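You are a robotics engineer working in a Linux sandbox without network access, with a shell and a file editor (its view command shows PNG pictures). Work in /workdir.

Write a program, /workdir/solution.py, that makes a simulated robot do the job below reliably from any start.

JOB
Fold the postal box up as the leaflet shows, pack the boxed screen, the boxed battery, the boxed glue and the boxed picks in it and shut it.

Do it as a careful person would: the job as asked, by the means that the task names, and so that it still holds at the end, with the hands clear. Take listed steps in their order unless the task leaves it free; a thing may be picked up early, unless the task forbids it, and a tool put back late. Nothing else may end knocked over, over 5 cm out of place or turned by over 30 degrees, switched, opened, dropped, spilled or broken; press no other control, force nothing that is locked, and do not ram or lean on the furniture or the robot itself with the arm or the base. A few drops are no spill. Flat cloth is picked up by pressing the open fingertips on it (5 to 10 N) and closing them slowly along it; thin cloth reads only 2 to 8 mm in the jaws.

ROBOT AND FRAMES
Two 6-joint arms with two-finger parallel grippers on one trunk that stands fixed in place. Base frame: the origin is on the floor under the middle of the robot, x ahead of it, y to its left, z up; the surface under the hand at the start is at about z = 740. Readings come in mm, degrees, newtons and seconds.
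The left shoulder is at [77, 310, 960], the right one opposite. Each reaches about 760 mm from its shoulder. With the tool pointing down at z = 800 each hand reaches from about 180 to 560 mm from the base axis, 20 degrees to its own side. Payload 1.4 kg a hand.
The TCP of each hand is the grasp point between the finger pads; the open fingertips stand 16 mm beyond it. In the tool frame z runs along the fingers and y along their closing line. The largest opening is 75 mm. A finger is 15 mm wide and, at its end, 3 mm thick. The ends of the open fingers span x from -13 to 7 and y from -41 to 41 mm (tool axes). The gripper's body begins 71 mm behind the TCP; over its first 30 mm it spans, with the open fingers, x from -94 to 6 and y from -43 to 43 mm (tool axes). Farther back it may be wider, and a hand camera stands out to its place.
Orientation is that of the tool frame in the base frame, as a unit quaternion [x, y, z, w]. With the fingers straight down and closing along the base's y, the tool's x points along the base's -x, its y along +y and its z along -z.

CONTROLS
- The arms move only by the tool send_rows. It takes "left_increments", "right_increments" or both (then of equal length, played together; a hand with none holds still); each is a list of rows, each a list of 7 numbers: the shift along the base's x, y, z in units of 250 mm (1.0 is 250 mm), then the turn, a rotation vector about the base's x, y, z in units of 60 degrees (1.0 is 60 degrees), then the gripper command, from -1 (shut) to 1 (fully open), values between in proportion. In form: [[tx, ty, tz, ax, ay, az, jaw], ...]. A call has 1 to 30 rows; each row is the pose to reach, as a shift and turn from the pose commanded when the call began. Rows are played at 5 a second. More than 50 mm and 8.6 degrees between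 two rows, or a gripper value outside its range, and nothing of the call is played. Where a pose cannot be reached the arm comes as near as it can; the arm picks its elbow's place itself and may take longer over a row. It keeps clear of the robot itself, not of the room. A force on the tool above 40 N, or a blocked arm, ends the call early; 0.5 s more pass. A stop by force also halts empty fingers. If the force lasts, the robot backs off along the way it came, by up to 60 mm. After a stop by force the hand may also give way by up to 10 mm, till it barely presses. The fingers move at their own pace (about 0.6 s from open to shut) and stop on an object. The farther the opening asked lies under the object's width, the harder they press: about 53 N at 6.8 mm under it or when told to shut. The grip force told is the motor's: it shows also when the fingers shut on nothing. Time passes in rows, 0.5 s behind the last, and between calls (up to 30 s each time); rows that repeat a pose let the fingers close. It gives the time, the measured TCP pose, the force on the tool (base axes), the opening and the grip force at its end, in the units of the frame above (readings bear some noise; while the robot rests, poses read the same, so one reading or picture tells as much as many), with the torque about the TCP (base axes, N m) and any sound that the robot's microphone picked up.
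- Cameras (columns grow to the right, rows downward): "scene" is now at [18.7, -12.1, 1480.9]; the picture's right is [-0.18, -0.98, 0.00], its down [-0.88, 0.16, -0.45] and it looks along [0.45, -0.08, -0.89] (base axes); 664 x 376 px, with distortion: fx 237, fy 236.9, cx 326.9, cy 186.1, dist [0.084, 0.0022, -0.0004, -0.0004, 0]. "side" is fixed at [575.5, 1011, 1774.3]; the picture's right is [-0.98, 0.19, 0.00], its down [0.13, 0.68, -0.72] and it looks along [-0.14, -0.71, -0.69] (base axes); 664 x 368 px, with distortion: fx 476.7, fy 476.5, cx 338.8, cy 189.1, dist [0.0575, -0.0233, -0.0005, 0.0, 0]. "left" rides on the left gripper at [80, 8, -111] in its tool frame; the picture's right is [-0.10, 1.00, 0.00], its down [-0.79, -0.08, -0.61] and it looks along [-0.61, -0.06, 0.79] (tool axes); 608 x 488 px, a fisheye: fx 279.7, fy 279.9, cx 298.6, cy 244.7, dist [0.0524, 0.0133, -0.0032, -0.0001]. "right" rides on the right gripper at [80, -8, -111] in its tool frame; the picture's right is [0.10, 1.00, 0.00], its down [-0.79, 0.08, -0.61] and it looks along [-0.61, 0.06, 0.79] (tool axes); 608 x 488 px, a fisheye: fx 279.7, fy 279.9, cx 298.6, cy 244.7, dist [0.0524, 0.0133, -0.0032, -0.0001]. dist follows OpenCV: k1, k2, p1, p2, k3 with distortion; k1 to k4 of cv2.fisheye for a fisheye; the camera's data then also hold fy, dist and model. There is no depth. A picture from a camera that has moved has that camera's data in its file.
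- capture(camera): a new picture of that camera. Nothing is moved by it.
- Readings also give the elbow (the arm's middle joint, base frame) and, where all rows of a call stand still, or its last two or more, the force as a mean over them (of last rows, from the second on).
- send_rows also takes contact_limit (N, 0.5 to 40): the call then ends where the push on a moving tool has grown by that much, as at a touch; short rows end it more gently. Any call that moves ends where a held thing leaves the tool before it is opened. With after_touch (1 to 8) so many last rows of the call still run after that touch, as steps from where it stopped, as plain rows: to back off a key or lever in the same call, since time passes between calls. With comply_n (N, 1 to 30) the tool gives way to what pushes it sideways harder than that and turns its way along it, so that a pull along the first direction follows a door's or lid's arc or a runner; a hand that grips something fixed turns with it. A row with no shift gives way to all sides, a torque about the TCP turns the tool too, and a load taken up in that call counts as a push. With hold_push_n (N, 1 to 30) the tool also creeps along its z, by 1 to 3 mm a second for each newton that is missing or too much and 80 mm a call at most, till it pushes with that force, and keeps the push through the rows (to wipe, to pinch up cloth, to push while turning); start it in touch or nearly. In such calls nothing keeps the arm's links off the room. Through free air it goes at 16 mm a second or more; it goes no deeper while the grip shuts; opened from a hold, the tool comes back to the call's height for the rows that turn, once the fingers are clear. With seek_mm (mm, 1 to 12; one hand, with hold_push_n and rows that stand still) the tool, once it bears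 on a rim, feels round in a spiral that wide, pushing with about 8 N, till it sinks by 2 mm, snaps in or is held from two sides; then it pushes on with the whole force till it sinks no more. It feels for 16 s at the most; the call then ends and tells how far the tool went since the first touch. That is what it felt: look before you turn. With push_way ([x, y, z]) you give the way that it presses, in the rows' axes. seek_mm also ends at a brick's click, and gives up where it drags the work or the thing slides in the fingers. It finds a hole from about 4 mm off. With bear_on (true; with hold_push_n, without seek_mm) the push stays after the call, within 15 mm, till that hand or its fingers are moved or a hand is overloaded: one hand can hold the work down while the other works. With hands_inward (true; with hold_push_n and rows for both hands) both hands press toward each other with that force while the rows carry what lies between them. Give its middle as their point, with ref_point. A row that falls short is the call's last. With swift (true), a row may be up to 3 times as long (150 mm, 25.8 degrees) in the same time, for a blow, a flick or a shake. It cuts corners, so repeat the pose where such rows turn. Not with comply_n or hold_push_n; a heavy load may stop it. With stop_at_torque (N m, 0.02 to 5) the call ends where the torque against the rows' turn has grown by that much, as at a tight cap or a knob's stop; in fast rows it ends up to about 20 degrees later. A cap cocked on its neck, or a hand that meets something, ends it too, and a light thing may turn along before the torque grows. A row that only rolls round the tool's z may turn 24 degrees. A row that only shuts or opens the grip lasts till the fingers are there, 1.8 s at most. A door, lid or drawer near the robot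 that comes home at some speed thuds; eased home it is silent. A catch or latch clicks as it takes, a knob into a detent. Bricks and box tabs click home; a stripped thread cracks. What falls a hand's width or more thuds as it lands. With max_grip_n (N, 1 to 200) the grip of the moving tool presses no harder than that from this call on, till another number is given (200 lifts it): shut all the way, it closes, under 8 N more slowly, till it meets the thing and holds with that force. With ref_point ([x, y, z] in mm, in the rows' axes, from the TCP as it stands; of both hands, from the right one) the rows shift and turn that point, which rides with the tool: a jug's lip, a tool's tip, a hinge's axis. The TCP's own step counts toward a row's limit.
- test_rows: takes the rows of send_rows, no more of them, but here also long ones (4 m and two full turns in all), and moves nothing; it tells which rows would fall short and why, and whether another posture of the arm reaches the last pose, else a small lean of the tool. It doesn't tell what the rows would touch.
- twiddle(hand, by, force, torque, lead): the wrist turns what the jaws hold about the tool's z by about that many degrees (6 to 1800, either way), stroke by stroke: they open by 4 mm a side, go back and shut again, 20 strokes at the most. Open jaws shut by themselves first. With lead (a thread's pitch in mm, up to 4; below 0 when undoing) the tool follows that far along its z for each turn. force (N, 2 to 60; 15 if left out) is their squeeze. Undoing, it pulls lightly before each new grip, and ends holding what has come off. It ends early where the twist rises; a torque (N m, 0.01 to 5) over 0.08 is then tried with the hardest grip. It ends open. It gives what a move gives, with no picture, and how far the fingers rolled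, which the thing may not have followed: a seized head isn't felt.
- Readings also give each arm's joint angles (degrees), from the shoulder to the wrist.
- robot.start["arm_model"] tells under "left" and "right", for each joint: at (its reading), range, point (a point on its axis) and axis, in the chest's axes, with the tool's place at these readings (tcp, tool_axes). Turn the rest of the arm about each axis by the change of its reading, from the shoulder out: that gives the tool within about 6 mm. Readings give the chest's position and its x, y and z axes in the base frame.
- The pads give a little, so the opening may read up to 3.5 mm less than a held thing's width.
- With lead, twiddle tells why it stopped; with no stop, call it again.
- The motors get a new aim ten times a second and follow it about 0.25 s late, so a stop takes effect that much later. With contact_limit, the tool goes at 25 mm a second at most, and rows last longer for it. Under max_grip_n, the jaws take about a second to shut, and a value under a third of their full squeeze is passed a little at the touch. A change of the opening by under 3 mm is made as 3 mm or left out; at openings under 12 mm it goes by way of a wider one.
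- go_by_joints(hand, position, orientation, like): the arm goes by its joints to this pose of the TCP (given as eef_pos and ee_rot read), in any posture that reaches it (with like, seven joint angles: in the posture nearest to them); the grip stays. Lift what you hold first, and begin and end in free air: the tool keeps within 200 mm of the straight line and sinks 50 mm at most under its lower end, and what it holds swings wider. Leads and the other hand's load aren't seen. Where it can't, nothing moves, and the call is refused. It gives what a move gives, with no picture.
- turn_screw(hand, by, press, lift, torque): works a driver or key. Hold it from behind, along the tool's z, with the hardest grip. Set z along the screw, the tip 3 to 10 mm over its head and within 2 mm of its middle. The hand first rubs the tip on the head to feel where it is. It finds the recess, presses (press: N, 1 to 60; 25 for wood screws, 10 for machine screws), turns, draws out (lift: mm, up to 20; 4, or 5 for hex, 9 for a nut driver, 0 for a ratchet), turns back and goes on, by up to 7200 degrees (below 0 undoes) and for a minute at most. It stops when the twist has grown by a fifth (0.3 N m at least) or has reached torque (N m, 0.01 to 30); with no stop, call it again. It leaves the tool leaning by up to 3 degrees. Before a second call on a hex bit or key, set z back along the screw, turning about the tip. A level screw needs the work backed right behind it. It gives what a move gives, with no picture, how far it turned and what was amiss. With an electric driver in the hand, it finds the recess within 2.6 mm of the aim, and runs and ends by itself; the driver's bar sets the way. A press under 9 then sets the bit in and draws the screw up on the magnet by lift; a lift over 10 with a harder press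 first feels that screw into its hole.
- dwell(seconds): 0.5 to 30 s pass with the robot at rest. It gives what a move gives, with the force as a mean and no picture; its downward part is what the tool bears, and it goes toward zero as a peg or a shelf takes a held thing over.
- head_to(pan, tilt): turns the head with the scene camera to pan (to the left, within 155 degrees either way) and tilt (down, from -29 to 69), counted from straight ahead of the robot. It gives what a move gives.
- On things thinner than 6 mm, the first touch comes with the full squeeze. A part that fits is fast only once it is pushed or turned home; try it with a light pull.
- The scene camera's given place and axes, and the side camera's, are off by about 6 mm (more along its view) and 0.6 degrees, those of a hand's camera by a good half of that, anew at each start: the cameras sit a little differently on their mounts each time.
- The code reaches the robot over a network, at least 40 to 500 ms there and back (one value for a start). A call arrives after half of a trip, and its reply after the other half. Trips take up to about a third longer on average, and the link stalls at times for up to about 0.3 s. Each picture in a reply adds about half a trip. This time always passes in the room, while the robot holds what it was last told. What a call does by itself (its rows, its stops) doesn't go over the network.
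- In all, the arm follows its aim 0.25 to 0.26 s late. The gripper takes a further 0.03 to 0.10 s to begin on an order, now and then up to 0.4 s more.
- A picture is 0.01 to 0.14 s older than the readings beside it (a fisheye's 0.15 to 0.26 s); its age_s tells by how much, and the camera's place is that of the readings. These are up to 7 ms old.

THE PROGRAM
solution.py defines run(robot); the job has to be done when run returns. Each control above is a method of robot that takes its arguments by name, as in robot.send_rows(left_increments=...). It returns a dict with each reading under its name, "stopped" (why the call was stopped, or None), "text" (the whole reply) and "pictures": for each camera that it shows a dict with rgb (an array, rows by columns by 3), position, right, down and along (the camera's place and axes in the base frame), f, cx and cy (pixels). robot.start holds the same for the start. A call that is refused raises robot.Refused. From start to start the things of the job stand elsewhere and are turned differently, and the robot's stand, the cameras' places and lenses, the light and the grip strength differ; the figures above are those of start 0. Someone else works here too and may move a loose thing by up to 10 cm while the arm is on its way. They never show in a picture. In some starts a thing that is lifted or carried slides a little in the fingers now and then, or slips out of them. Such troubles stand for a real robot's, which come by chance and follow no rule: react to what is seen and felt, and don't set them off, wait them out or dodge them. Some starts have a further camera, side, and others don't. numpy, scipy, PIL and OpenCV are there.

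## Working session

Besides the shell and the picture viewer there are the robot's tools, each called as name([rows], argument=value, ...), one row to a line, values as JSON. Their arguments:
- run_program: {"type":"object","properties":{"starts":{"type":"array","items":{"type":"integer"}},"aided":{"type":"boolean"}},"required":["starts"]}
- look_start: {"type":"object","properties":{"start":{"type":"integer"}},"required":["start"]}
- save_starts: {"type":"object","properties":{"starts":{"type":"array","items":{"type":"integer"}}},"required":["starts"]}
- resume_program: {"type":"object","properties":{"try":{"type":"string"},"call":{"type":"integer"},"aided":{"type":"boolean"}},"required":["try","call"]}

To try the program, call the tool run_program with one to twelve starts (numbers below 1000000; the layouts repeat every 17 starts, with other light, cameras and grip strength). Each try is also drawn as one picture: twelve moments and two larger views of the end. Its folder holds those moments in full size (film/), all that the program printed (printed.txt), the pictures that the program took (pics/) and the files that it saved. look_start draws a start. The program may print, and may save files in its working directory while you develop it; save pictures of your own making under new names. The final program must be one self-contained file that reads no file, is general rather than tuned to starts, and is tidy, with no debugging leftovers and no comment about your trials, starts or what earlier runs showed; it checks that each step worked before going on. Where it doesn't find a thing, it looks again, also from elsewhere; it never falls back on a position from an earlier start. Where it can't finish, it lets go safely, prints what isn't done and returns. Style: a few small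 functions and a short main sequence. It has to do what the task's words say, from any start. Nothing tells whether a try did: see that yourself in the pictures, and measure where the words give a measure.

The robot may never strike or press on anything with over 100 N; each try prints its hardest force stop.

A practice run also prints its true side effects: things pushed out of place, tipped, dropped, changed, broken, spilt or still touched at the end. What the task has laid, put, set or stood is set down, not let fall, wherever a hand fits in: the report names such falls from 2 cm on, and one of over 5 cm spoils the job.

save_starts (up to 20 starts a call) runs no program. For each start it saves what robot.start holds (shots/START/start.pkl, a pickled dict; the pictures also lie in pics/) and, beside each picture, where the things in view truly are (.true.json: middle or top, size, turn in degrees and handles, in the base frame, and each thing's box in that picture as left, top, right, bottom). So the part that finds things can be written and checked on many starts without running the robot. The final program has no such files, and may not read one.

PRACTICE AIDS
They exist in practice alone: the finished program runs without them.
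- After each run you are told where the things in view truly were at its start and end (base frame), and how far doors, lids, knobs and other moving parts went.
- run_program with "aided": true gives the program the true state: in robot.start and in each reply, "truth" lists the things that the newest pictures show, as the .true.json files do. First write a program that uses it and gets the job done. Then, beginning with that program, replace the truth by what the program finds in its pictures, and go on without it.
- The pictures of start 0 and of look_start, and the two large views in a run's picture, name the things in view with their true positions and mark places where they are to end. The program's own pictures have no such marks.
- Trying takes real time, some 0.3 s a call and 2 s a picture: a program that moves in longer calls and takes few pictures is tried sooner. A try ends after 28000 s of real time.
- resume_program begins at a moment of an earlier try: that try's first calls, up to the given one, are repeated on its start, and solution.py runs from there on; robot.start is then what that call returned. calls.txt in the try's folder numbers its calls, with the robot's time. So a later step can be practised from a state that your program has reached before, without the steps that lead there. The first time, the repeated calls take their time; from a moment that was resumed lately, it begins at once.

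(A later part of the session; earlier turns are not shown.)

```bash
cd /workdir/dev; ls; wc -l p_*.py d_dev.py; cat full.py; cat build.py
```

```text
PARTS
build.py
d_dev.py
dry.py
e30.py
e31.py
e32.py
e33.py
e34.py
e35.py
e36.py
e37.py
e38.py
e39.py
e40.py
e41.py
ed.py
fit0.py
full.py
hd.py
hist.py
k1.py
lg
lib.py
mont.py
off.py
old
p_arm.py
p_blank.py
p_box.py
p_item.py
p_job.py
p_kin.py
p_main.py
p_pack.py
p_see.py
pin.py
pl.py
py
sm
t1.py
t10.py
t11.py
t12.py
t2.py
t3.py
t4.py
t5.py
t6.py
t7.py
t8.py
t9.py
tuck_ok.py
vw.py
  265 p_arm.py
  163 p_blank.py
  137 p_box.py
   70 p_item.py
  464 p_job.py
  102 p_kin.py
   53 p_main.py
  252 p_pack.py
   95 p_see.py
  160 d_dev.py
 1761 total
NOTES = False
def main(robot, state):
    if state:
        first, job, packer = state; rig = job.rig; rig.robot = robot
    else:
        rig = Rig(robot); first = -1
        job = Job(rig, find_blank(rig)); packer = Packer(job)
    for k, (name, *step) in list(enumerate(plan(job, packer), -1))[first + 1:]:
        mark(rig, f'{k}' if k >= 0 else '99', (k, job, packer), name)
        if k == globals().get('UNTIL'): return
        perform(job, *step)
    job.back_off()
    print('DONE', robot.last['t'])
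#!/usr/bin/env python3
"""build.py exp.py [run_dir checkpoint_name] -> ../solution.py"""
import sys, base64, pickle, os
os.chdir('/workdir/dev')
parts = [p for p in open('PARTS').read().split()]
src = ''.join(open(p).read() for p in parts) + open('d_dev.py').read() + '\n' + open(sys.argv[1]).read()
ck = ''
if len(sys.argv) > 2:
    raw = open(f'/workdir/runs/{sys.argv[2]}/ck_{sys.argv[3]}.pkl', 'rb').read()
    ck = base64.b64encode(raw).decode(); print('resume try', sys.argv[2], 'call', pickle.loads(raw)[0])
src += f'\nCHECKPOINT = {ck!r}\n'
compile(src, 'solution.py', 'exec')
open('/workdir/solution.py', 'w').write(src)
open('/workdir/dev/lib.py', 'w').write(''.join(open(p).read() for p in parts) + open('d_dev.py').read())
```

```bash
cd /workdir/dev; cat p_job.py
```

```text
# ---------------------------------------------------------------- working on the box

Step = collections.namedtuple('Step', 'p R opening force at', defaults=(0.0, None, None))
SIDES = {'far ': 1, 'near ': -1}
LOCKED = dict(front=89.5, top=94, inner=85)
WALLS = {side + part: 90 for side in SIDES for part in ('side', 'front ear')} | LOCKED
# a point of the crease, the panel's length, the hand's turn, the angle to bend it to, the one it keeps, the spot to hold
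Fold = collections.namedtuple('Fold', 'at length R bend rest held')
FOLDS = {'far side': Fold(vec(101.3, -40, 0), 48.7, tool(90, 28, 90), 166, 91, (-40, 68)),
         'near side': Fold(vec(-101.3, -40, 0), 48.7, tool(90, 10, 90), 165, 91, (10, 68)),
         'far wing': Fold(vec(97, 240, 0), 41, tool(-90, 20, -90), 166, 91, (-33, 144, 25)),
         'near wing': Fold(vec(-97, 240, 0), 41, tool(-90, 20, -90), 167, 91, (-33, 144, 25)),
         'flap': Fold(vec(0, 283, 0), 41, tool(0, 15, 0), 98, 50, (-33, 144, 25))}


def low_corner(R):
    """From the middle of the fingertips to their lowest corner."""
    return R[:, 0] * np.interp(R[2, 0], (-0.1, 0.1), (6, -5))


def way_at(slope):
    """The way along a panel that has risen from the lid's flat place by an angle."""
    return vec(0, cos(slope), sin(slope))


def astride(upper, lower, on_upper=(0, 0), on_lower=(0, 0), u=-20):
    """A step with the two fingertips at given v and z, and with the forces that they press with."""
    upper, lower, on_upper, on_lower = vec(u, *upper), vec(u, *lower), vec(0, *on_upper), vec(0, *on_lower)
    span, share = upper - lower, (np.linalg.norm(on_upper) + 0.01) / (np.linalg.norm([on_upper, on_lower], axis=1).sum() + 0.02)
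    R = tool(0, angle(span[2], abs(span[1])), 90 * np.sign(span[1]))
    return Step(lower + span / 2, R, np.linalg.norm(span), on_upper + on_lower, lower + share * span)


def at_rear(lean, press=0.0, push=0.0, off=0.0):
    """A step with one fingertip pressing on the lid and the other pushing on the back wall."""
    lower = vec(84 + off, 35)
    return astride(lower + 75 * vec(-cos(lean), sin(lean)), lower, (0, -press), (-push, 0))


class Job:
    """The two arms at the box: one works on the side of its front wall, the other on the side of its lid."""

    def __init__(self, rig, spot):
        self.rig, self.box = rig, Box(spot)
        self.front, self.back = rig.arms[::self.box.side]
        self.front.end, self.back.end = -1, 1
        self.home = vec(393, 28 * self.box.side, 90 * (1 + self.box.side))
        self.overbend, self.tries = dict.fromkeys(FOLDS, 0.0), 0

    def way(self, arm, steps):
        """Steps in the box's frame as poses to ask for, with the give under each step's force made up for."""
        way = []
        for s in steps:
            p, R = self.box.pose(s.p, s.R)
            if s.force is not None:
                p, R = arm.pressing(p, R, self.box.axes @ s.force, None if s.at is None else self.box.at(s.at))
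            way.append((p, R, s.opening))
        return way

    def go(self, arm, *steps, **options):
        self.rig.follow({arm: self.way(arm, steps)}, **options)

    def together(self, *pairs, **options):
        """Both hands through pairs of steps, the front hand's first."""
        self.rig.follow({arm: self.way(arm, steps) for arm, steps in zip((self.front, self.back), zip(*pairs))}, **options)

    def tip(self, arm):
        return self.box.local(arm.pose[0])

    def travel(self, arm, to, height=110, **options):
        self.rig.travel(arm, self.way(arm, [to])[0], height, **options)

    @property
    def headroom(self):
        return max(110, self.box.on('flap', (0, 324, 0))[2] + 30)

    def other(self, arm):
        return self.back if arm is self.front else self.front

    def clear(self, arm):
        """Take a hand out of the other's way."""
        height, (_, v, z) = self.headroom if arm is self.back else 110, self.tip(arm)
        if v * arm.end < 270 or z < height:
            self.travel(arm, Step(vec(0, 280 * arm.end, max(height + 8, 150)), tool(0, 10)), height, exact=False)
        self.rig.anchor(arm)

    def park(self, arm):
        self.rig.travel(arm, parked(arm), self.headroom)
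        self.rig.anchor(arm)

    def back_off(self):
        """Let go of whatever the hands hold and draw them back along their fingers."""
        for arm in self.rig.arms:
            with contextlib.suppress(Halt):
                p, R = arm.pose
                self.rig.move({arm: [(p, R, min(arm.width + 15, 75))] * 4 + [(p - 45 * R[:, 2], R)]}, step=10)
        for arm in self.rig.arms:
            with contextlib.suppress(Halt):
                self.rig.anchor(arm)
                self.park(arm)

    def hold(self, arm, u, v, lean=35, force=25, z=CARD):
        """Press the box onto the table, leaning away from the other hand; return the step without the force."""
        p, R = vec(u, v, z), tool(0, lean, -90 * arm.end)
        self.clear(self.other(arm))
        self.travel(arm, Step(p + 20 * Z, R))
        self.go(arm, Step(p, R), Step(p, R, 0, force * (0.2 * Y * (z > CARD) - Z)), step=8, rest=1)
        return Step(p, R)

    @contextlib.contextmanager
    def holding(self, arm, *where, **how):
        held = self.hold(arm, *where, **how)
        yield
        self.clear(self.other(arm))
        self.go(arm, held, held._replace(p=held.p + 20 * Z), step=8)

    def adopt(self, box):
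        self.box = self.box.changed((box.origin - self.box.origin) * [1, 1, 0], Z * (box.turn - self.box.turn), box.angles)

    def see(self, arm, *choices, least=0.55):
        """Take the box's place and shape from a hand's picture; return whether the box was made out."""
        view = self.rig.look(arm)
        box, share = perceive(view, self.box, choices)
        report(self, view, box, share, choices)
        if share > least:
            self.adopt(box)
        return share > least

    def find(self):
        """Look for the box with the head."""
        for arm in self.rig.arms:
            self.park(arm)
        view = self.rig.look()
        sprung = shapes({'back': [42], 'lid': (5, 25, 50)}) if self.box.angles['back'] > 20 else []
        found = [search(view, self.box.changed(angles=angles), range(-40, 41, 4)) for angles in [{}, *sprung]]
        box, share = register(view, max(found, key=lambda f: f[0])[1], (), (5, 3, 2))
        report(self, view, box, share, ())
        if share > 0.4:
            self.adopt(box)

    def hover(self, arm, v, across=False):
        self.clear(self.other(arm))
        where = Step(vec(0, v - 20 * arm.end, 175), tool(-90 * arm.end)) if across else Step(vec(-15, v, 175), tool(0))
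        self.travel(arm, where, exact=False, rest=2)

    def look(self, arm, v, *choices, across=False):
        """Look at the box from above v, and for it elsewhere if it is not there; return its creases' angles."""
        for shift in (0, 0, 25):
            self.hover(arm, v + shift * arm.end, across)
            if self.see(arm, *choices):
                return self.box.angles
            self.find()
        raise Halt('the postal box cannot be made out')

    def pinch_up(self, arm, pivot, out, reach, R, rolls=(19, 33)):
        """Raise a flat panel: one finger stands at pivot, the other grips the panel's edge, and the hand rolls."""
        def step(roll, span, opening, force=None):
            T = rot(np.cross(out, Z) * roll)
            return Step(pivot + T @ (out * span / 2 - low_corner(R)), T @ R, opening, force, pivot + out * span * 0.35 * (roll < 0))

        span, flat = reach + 5, -3
        landed = step(flat, span, span)
        self.travel(arm, landed._replace(p=landed.p + 35 * Z))
        for roll in rolls:
            self.go(arm, landed, step(flat, span, span, -22 * Z), step=8)
            note(self, arm, f'landed')
            self.go(arm, step(flat, span, 0, -22 * Z), rest=5, max_grip_n=13)
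            note(self, arm, f'closed')
            width = arm.width
            pivot = pivot + out * ((self.tip(arm) - step(flat, width, 0).p) @ out)
            self.go(arm, *[step(a, width, width - 8, -24 * Z - 5.5 * out) for a in (0, roll / 2, roll)], step=8)
            note(self, arm, f'roll {roll} w {width:.1f}')
            span, flat = width + 6, -1
            self.go(arm, *[step(a, span, span, -12 * Z) for a in (roll, roll, roll / 2, 0)], step=8)
            landed = step(flat, span, span)
        self.go(arm, landed, landed._replace(p=landed.p + 35 * Z), step=8)

    def push_over(self, arm, name, at, length, R, last):
        """Fold a panel past upright with the inner face of one open finger; at is a point of its crease."""
        out = PANELS[name][1]
        R = rot(np.cross(out, Z) * -8) @ R

        def step(a, pushing=True, off=0):
            along, up = out * cos(a) + Z * sin(a), Z * cos(a) - out * sin(a)
            p = at + (Z - up) * CARD / 2 + out * off + (along * (length - 11) if a > 90 else along * length - Z * 11)
            p[2] = max(p[2], 1.5)
            force = up * np.interp(a, (60, 100), (4.2, 5.3)) - along * np.interp(a, (45, 70), (5, 0))
            force *= (a - first) / (last - first) if first > 60 else 1
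            firm = np.interp(a, (135, 144, 160) if 'side' in name else (165, 172, 185), (0, 8, 18))
            force = force - firm * (Z + out * np.interp(a, (144, 172), (0.75, 0.3)))
            middle = p - low_corner(R) - R[:, 1] * np.sign(R[:, 1] @ out) * 37.5
            return Step(middle, R, 75, force if pushing else None, p)

        first = self.box.angles[name]
        self.travel(arm, step(first, False, 8), 70)
        self.go(arm, step(first, False), *map(step, np.r_[np.arange(first, last, 4), last]), step=8, rest=7 if 'side' in name else 2)
        note(self, arm, 'pushed')
        back = [step(a, False) for a in np.linspace(last, last / 2 - 10, 6)]
        self.go(arm, *back, back[-1]._replace(p=back[-1].p + 50 * Z), step=12)

    def is_folded(self, name):
        """Whether a side wall, a wing or the flap has been folded far enough."""
        fold, choices = FOLDS[name], shapes({name: range(0, 101, 2)})
        if 'side' in name:
            ears = tuple(ear for ear in PANELS if PANELS[ear][0] == name)
            choices = shapes({name: range(0, 41, 2), ears: [0]}) + shapes({name: range(60, 101, 2), ears: range(-48, 1, 8)})
        arm, v = (self.front, -60) if 'side' in name else (self.back, 240)
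        return self.look(arm, v, choices, across=name != 'flap')[name] > fold.rest - 4.5 - self.tries

    def fold(self, name):
        """Lift a panel's edge off the table and bend it over so far that it springs back to its place."""
        fold, out = FOLDS[name], PANELS[name][1]
        arm = self.front if 'side' in name else self.back
        if self.box.angles[name] < 35:
            self.pinch_up(arm, fold.at - 12.5 * out + CARD * Z, out, fold.length + 12.5, fold.R)
            self.box.angles[name] = 14
            self.is_folded(name)
        else:
            self.overbend[name] += min(fold.rest - self.box.angles[name], 8)
        with self.holding(self.other(arm), *fold.held):
            self.push_over(arm, name, fold.at, fold.length, fold.R, min(fold.bend + self.overbend[name], 172))
        self.box.angles.update({ear: -40 for ear in PANELS if PANELS[ear][0] == name}, **{name: fold.rest})

    def turn_ear(self, arm, side, ear):
        """Take an ear by its faces from above and turn it inward, well past its place; return whether it was in the jaws."""
        name, wall, s = side + ear, side + 'side', SIDES[side]

        def step(a, opening, turned=None, upright=89):
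            p = self.box.changed(angles={name: a, wall: upright}).on(name, (s * 131, arm.end * (PANELS[name][2] + 46), 1.5))
            return Step(p, tool(arm.end * s * ((a if turned is None else turned) - 90)), opening)

        def around(turned):
            outer = step(first - 12 - (turned - first) / 3, 60, turned, self.box.angles[wall])
            return outer._replace(p=outer.p - 30 * vec(s * cos(turned), arm.end * sin(turned), 0))

        first = max(self.box.angles[name], -42)
        reached = lambda to: arm.margin(*self.box.pose(to.p, to.R)) > 2
        turned = next((a for a in np.arange(max(first, -15), 90) if reached(around(a))), 0)
        start = next((a for a in np.arange(turned, 90) if reached(step(a - 5, 0, a))), 0)
        self.travel(arm, around(turned), 80)
        self.go(arm, step(start - 5, 14, start), step=6)
        self.go(arm, step(start - 5, 0, start), rest=2, max_grip_n=15)
        note(self, arm, 'gripped')
        held = arm.width > 0.8
        for part in ((start, 90), (90, 163)):
            self.go(arm, *[step(a, 0) for a in np.linspace(*part, 8)], step=10, rest=2)
            note(self, arm, f'turned {part[1]}')
        back = step(88, 24)
        self.go(arm, *[step(a, 0) for a in np.linspace(163, 95, 6)], back, back, back._replace(p=back.p + 50 * Z))
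        return held

    def ears_are_in(self, ear):
        arm = self.front if 'front' in ear else self.back
        self.look(arm, 60 * arm.end, *(shapes({side + ear: range(-60, 111 if self.tries else 45, 2)}) for side in SIDES), across=True)
        return not self.ears_out(ear)

    def ears_out(self, ear):
        least = (82 if 'front' in ear else 85) - 2.5 * self.tries
        return [side for side in SIDES if self.box.angles[side + ear] < least]

    def turn_ears(self, ear):
        arm = self.front if 'front' in ear else self.back
        with self.holding(self.other(arm), -15, -70 * arm.end):
            for side in self.ears_out(ear):
                self.box.angles[side + ear] = 85 if self.turn_ear(arm, side, ear) else -40

    def roll_front(self, u=-15):
        """Raise the front wall and fold its top and the inner wall over with one finger while the other backs it."""
        arm = self.front

        def step(front, over, under, force, squeeze=0):
            top = np.interp(over, (15, 60, 100, 130), (5, 35, 68, 84))
            reach = np.interp(over, (130, 150), (15, 24))
            p = self.box.changed(angles=dict(front=front, top=top, inner=over - top)).on('inner', (u, -136 - reach, -under))
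            lean = np.interp(over, (100, 130, 165), (45, 30, 0))
            R, opening = tool(0, lean, 90), 45 if over < 70 else (p[1] + 82.8) / cos(lean) + np.interp(over, (70, 130, 150), (14, 3, 0))
            return Step(p - R[:, 1] * opening / 2, R, opening - squeeze, force)

        first = min(self.box.angles['front'], 50)
        start = step(first, 5, 14, None)
        self.travel(arm, start._replace(p=start.p - 40 * Y), 70)
        raising = [step(a, 16, np.interp(a, (45, 70), (6, 2)), 4 * vec(0, sin(a + 16), cos(a + 16))) for a in np.linspace(first, 90, 8)]
        self.go(arm, start, *raising, step=10, rest=2)
        note(self, arm, 'raised')
        for total in ((25, 35, 45, 55, 60, 70, 80), (90, 100, 110, 120), (125, 130, 135, 140, 150)):
            down = [step(90, a, np.interp(a, (40, 90), (2, 0)),
                         vec(0, np.interp(a, (25, 50, 80, 130, 150), (7, 5, 1, 2, 3)), -np.interp(a, (25, 60, 100, 130, 150), (5, 10, 14, 12, 5)))) for a in total]
            self.go(arm, *down, step=6, rest=2, max_grip_n=20)
            note(self, arm, f'down {total[-1]}')
            if total[0] > 80 and self.tip(arm)[2] > 38:
                raise Halt('the inner wall does not go down')
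        self.go(arm, Step(vec(u, -68.5, 10), tool(0), 29, vec(0, 3, -4)), step=4)
        clicks = self.rig.clicks
        for grip, push in ((30, 14), (42, 20), (50, 26)):
            self.go(arm, Step(vec(u, -76, 12), tool(0), 0, vec(0, 3, 3)), step=3, rest=6, max_grip_n=grip)
            note(self, arm, f'squeezed {grip}')
            self.go(arm, *[Step(vec(u, -77, 10), tool(0), 0, vec(0, pull, -push)) for pull in (3, -6, 10, 0)], step=4, max_grip_n=push)
            note(self, arm, 'pushed')
            if self.rig.clicks >= clicks + 2:
                break
        free = Step(vec(u, -77, 12), tool(0), 30)
        self.go(arm, free._replace(opening=0), free, free, free._replace(p=vec(u, -77, 70)), step=10)
        note(self, arm, 'opened')
        ridge = Step(vec(u, -75.5, 51), tool(0))
        self.go(arm, ridge._replace(p=ridge.p + 15 * Z), rest=4, max_grip_n=40)
        self.go(arm, ridge, ridge._replace(force=-25 * Z), step=5, rest=2)
        note(self, arm, 'ridge')
        self.go(arm, ridge, ridge._replace(p=ridge.p + 15 * Z), step=5)
        note(self, arm, 'off')

    def scoop(self, arm, panel, edge, crease, bends, last, u=-20):
        """Slide one open finger under a raised edge and lift it until the wall at the floor stands at an angle."""
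        inward, (opening, run_up) = -arm.end * Y, (75, 48) if panel == 'lid' else (60, 26)

        def step(a, gap=0.0, bends=bends):
            bent = self.box.changed(angles={crease: a, **bends})
            slope = a + sum(bends.values())
            p = bent.on(panel, (u, edge - 12 * arm.end, -np.interp(slope, (10, 40), (6, 0)) - gap))
            arc = unit(p - vec(u, 81.3 * arm.end, 0))
            force = np.cross(arc, X) * arm.end * -0.27 / np.linalg.norm(p[1:] - [81.3 * arm.end, 0]) * 1000
            force = force - arc * np.interp(slope, (30, 60), (1.5, 0))
            R = tool(0, np.interp(a, (8, 25), (60, 50)), -90 * arm.end)
            middle = vec(p[0], p[1], max(p[2], 2)) + R[:, 1] * np.sign(R[2, 1]) * opening / 2
            return Step(middle, R, opening, None if gap else force)

        first = self.box.angles[crease]
        under = step(first, 14, {name: self.box.angles[name] for name in bends})
        start = under._replace(p=under.p - run_up * inward)
        self.travel(arm, start._replace(p=start.p + 15 * Z), 130)
        self.go(arm, start, under._replace(force=1.5 * inward - Z), step=5, rest=1)
        note(self, arm, 'under')
        for part in ((first - 5, 25), (25, 50), (50, last)):
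            self.go(arm, *map(step, np.linspace(*part, 8)), step=10, rest=2)
            note(self, arm, f'lifted {part[1]}')
        back = [step(a, 3) for a in np.linspace(last, 35, 6)]
        self.go(arm, *back, back[-1]._replace(p=back[-1].p - 50 * inward), step=15)

    def front_is_up(self):
        bends = ('top', 'inner')
        choices = shapes({'front': [0, *range(30, 71, 2)], bends: range(0, 17, 4)})
        return self.look(self.front, -60, choices)['front'] > 29

    def raise_front(self):
        self.pinch_up(self.front, vec(0, -121, CARD), -Y, 61.5, tool(0, 20, 0), (30, 36))
        self.box.angles.update(top=4, inner=6)
        self.look(self.front, -60, shapes({('top', 'inner'): range(0, 17)}))
        with self.holding(self.back, -25, 28):
            self.scoop(self.front, 'inner', -182.5, 'front', dict(top=14, inner=6), 88)
        self.box.angles.update(front=49, top=6, inner=6)

    def front_is_locked(self):
        choices = shapes({'front': range(27, 91, 3), ('top', 'inner'): range(0, 71, 7)}) + [LOCKED]
        angles = self.look(self.front, -60, choices)
        if angles['front'] > 82 and angles['top'] + angles['inner'] > 165:
            self.box.locked = WALLS
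            angles.update(WALLS)
        return bool(self.box.locked)

    def lock_front(self):
        with self.holding(self.back, -25, 28):
            self.roll_front()
        self.box.angles.update(WALLS)

    def lid_slope(self):
        angles = self.look(self.front, 0, shapes({'back': range(0, 57, 4), 'lid': range(0, 61, 5)}))
        return angles['back'] + angles['lid']

    def back_is_up(self):
        return self.lid_slope() > 30 and self.box.angles['back'] > 24

    def push_back_wall(self):
        """Slide the shut fingers in under the raised lid, which rides up on them, and stand the back wall up."""
        R = tool(0, 50, -90)
        arc = [Step(vec(-20, 81.3, 1.5) + 40 * way_at(a) - 3 * way_at(a + 90), R, 0, 5 * way_at(a + 90)) for a in range(20, 91, 10)]
        way = [Step(vec(-20, 290, 30), R), Step(vec(-20, 135, 12), R, 0, 2 * way_at(130)), *arc]
        self.travel(self.back, way[0], self.headroom + 10)
        self.go(self.back, *way, step=12, rest=2)
        note(self, self.back, 'wall up')
        return way

    def raise_back(self):
        """Raise the back wall by the lid; by the wall itself where the lid's own crease has given way instead."""
        arm, raised = self.back, self.box.angles['back'] + self.box.angles['lid'] > 30
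        if not raised and self.look(arm, 240, shapes({'flap': range(0, 61, 2)}))['flap'] < 15:
            self.pinch_up(arm, vec(0, 274, CARD), Y, 50, tool(0, 20, 0))
            self.box.angles['flap'] = 16
            self.look(arm, 240, shapes({'flap': range(0, 41, 2)}))
        with self.holding(self.front, -25, 10, 30, 20):
            flap = self.box.angles['flap']
            if raised:
                self.go(arm, *[step._replace(force=None) for step in self.push_back_wall()[::-1]], step=15)
            elif flap < 35:
                self.scoop(arm, 'flap', 324, 'back', dict(lid=14, flap=max(flap, 10)), 91)
            else:
                self.scoop(arm, 'lid', 283, 'back', dict(lid=17), 91)
            self.box.angles.update(back=38, lid=max(self.box.angles['lid'], 5), flap=max(flap, 20))

    def lay_back(self):
        """Press the raised lid back onto the table, where its wings and flap can be folded."""
        def step(share, gap=0.0, force=0.0):
            bent = self.box.changed(angles={name: share * self.box.angles[name] for name in ('back', 'lid')})
            return Step(bent.on('lid', (-20, 180, CARD + gap)), tool(0, 10), 0, -force * bent.folding('lid')[0][:, 2])

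        with self.holding(self.front, -25, 10, 30, 15):
            self.travel(self.back, step(1, 25), 210)
            self.go(self.back, *[step(share, 0, 2.5) for share in np.linspace(1, 0, 8)], step(0, 0, 12), step=10, rest=3)
            self.go(self.back, step(0), step(0.25), step(0.5, 20), step=10)
            self.box.angles.update(back=4, lid=2)

    def lower_lid(self):
        """Push the lid over till it is a third open, and stay on it with the other finger behind the back wall."""
        held, away = self.hold(self.front, -15, -66, 50, 22, 48), vec(-20, -135, 80)
        self.push_back_wall()
        over = [astride((v, z), (v + span, z - span), push) for v, z, span, push in
                ((104, 70, 2, (-2, 0)), (110, 160, 2, (-1.5, 0)), (76, 160, 18, (-2.5, -1)), (50, 145, 42, (-2.5, -2)),
                 (39, 122, 53, (-3, -2.5)), (41, 97, 53, (-3, -3)))]
        if self.box.angles['lid'] > 30:
            over = [at_rear(45, 1, 3, off) for off in (65, 15, 0)]
        self.go(self.back, *over, at_rear(45, 4.5, 2), at_rear(45, 4.5), step=8, rest=2)
        note(self, self.back, 'lid over')
        self.go(self.front, held, held._replace(p=held.p + vec(0, -15, 12)), held._replace(p=away), Step(away + 70 * Z, held.R, 50), step=12, rest=2)
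        box = ajar(self.rig.look(self.front), self.box)
        if not box:
            raise Halt('the lid has not come over')
        self.box = box
        log(f'[{self.rig.robot.n}] ajar', self.box.origin, self.box.angles['lid'], self.box.angles['flap'], true_box(self.rig.robot.truth), {k: v for k, v in true_angles(self.box, self.rig.robot.truth).items() if k in ('lid', 'flap') or 'wing' in k})
        if box.angles['lid'] < 46:
            raise Halt('the lid does not come down')

    def tuck_flap(self):
        """One finger bends the flap in and draws it down behind the inner wall; the other keeps it at its distance."""
        v, z = self.box.on('flap', (0, 311, 0))[1:]
        self.go(self.front, *[astride((v + dv, z + dz), (v + dv - 22, z + dz - 60)) for dv, dz in ((-45, 25), (0, 15), (0, 0))], step=10, rest=2)
        self.together((astride((-72, 108), (-92, 50), (1.5, -1.5)), at_rear(44, 1.5, 1.5)),
                      (astride((-66, 97), (-88, 40), (2.5, -1)), at_rear(42, 1.5, 2.5)),
                      (astride((-59.5, 92), (-82.8, 36), (3.5, -1), (3, 0)), at_rear(38, 1.5, 6)),
                      (astride((-60.5, 81), (-82.8, 33), (3.5, -1), (3, -1)), at_rear(33, 1.5, 6)),
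                      (astride((-62.5, 68), (-82.8, 30), (3.5, -1), (3, -1)), at_rear(28, 2, 6)),
                      (astride((-65.5, 54), (-82.8, 28), (3.5, -2), (3, -1)), at_rear(22, 3, 6)), step=7, rest=2)
        note(self, self.front, 'tucked')
        if self.tip(self.front)[2] > 44:
            raise Halt('the flap has missed its way in')
        free = astride((-85, 58), (-100, 32))
        self.together((free, at_rear(16, 6)), step=4, rest=2)
        top = at_rear(12, off=5)
        self.go(self.back, at_rear(10, 12, off=5), step=4, rest=4)
        self.together((free._replace(p=free.p - 20 * Y), top), (free._replace(p=free.p + vec(0, -50, 70)), top._replace(p=top.p + 70 * Z)), step=10)

    def press_lid(self):
        above = Step(vec(-15, -40, 95), tool(0))
        self.travel(self.front, above)
        self.rig.move({self.front: self.way(self.front, [above._replace(p=above.p - 55 * Z)])}, step=6, contact_limit=14)
        self.go(self.front, above)
        self.rig.anchor(self.front)

    def shut(self):
        if self.box.angles['back'] + self.box.angles['lid'] > 160:
            self.press_lid()
        else:
            self.lower_lid()
            self.tuck_flap()
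        self.box.angles.update(back=88, lid=94, flap=85)
```

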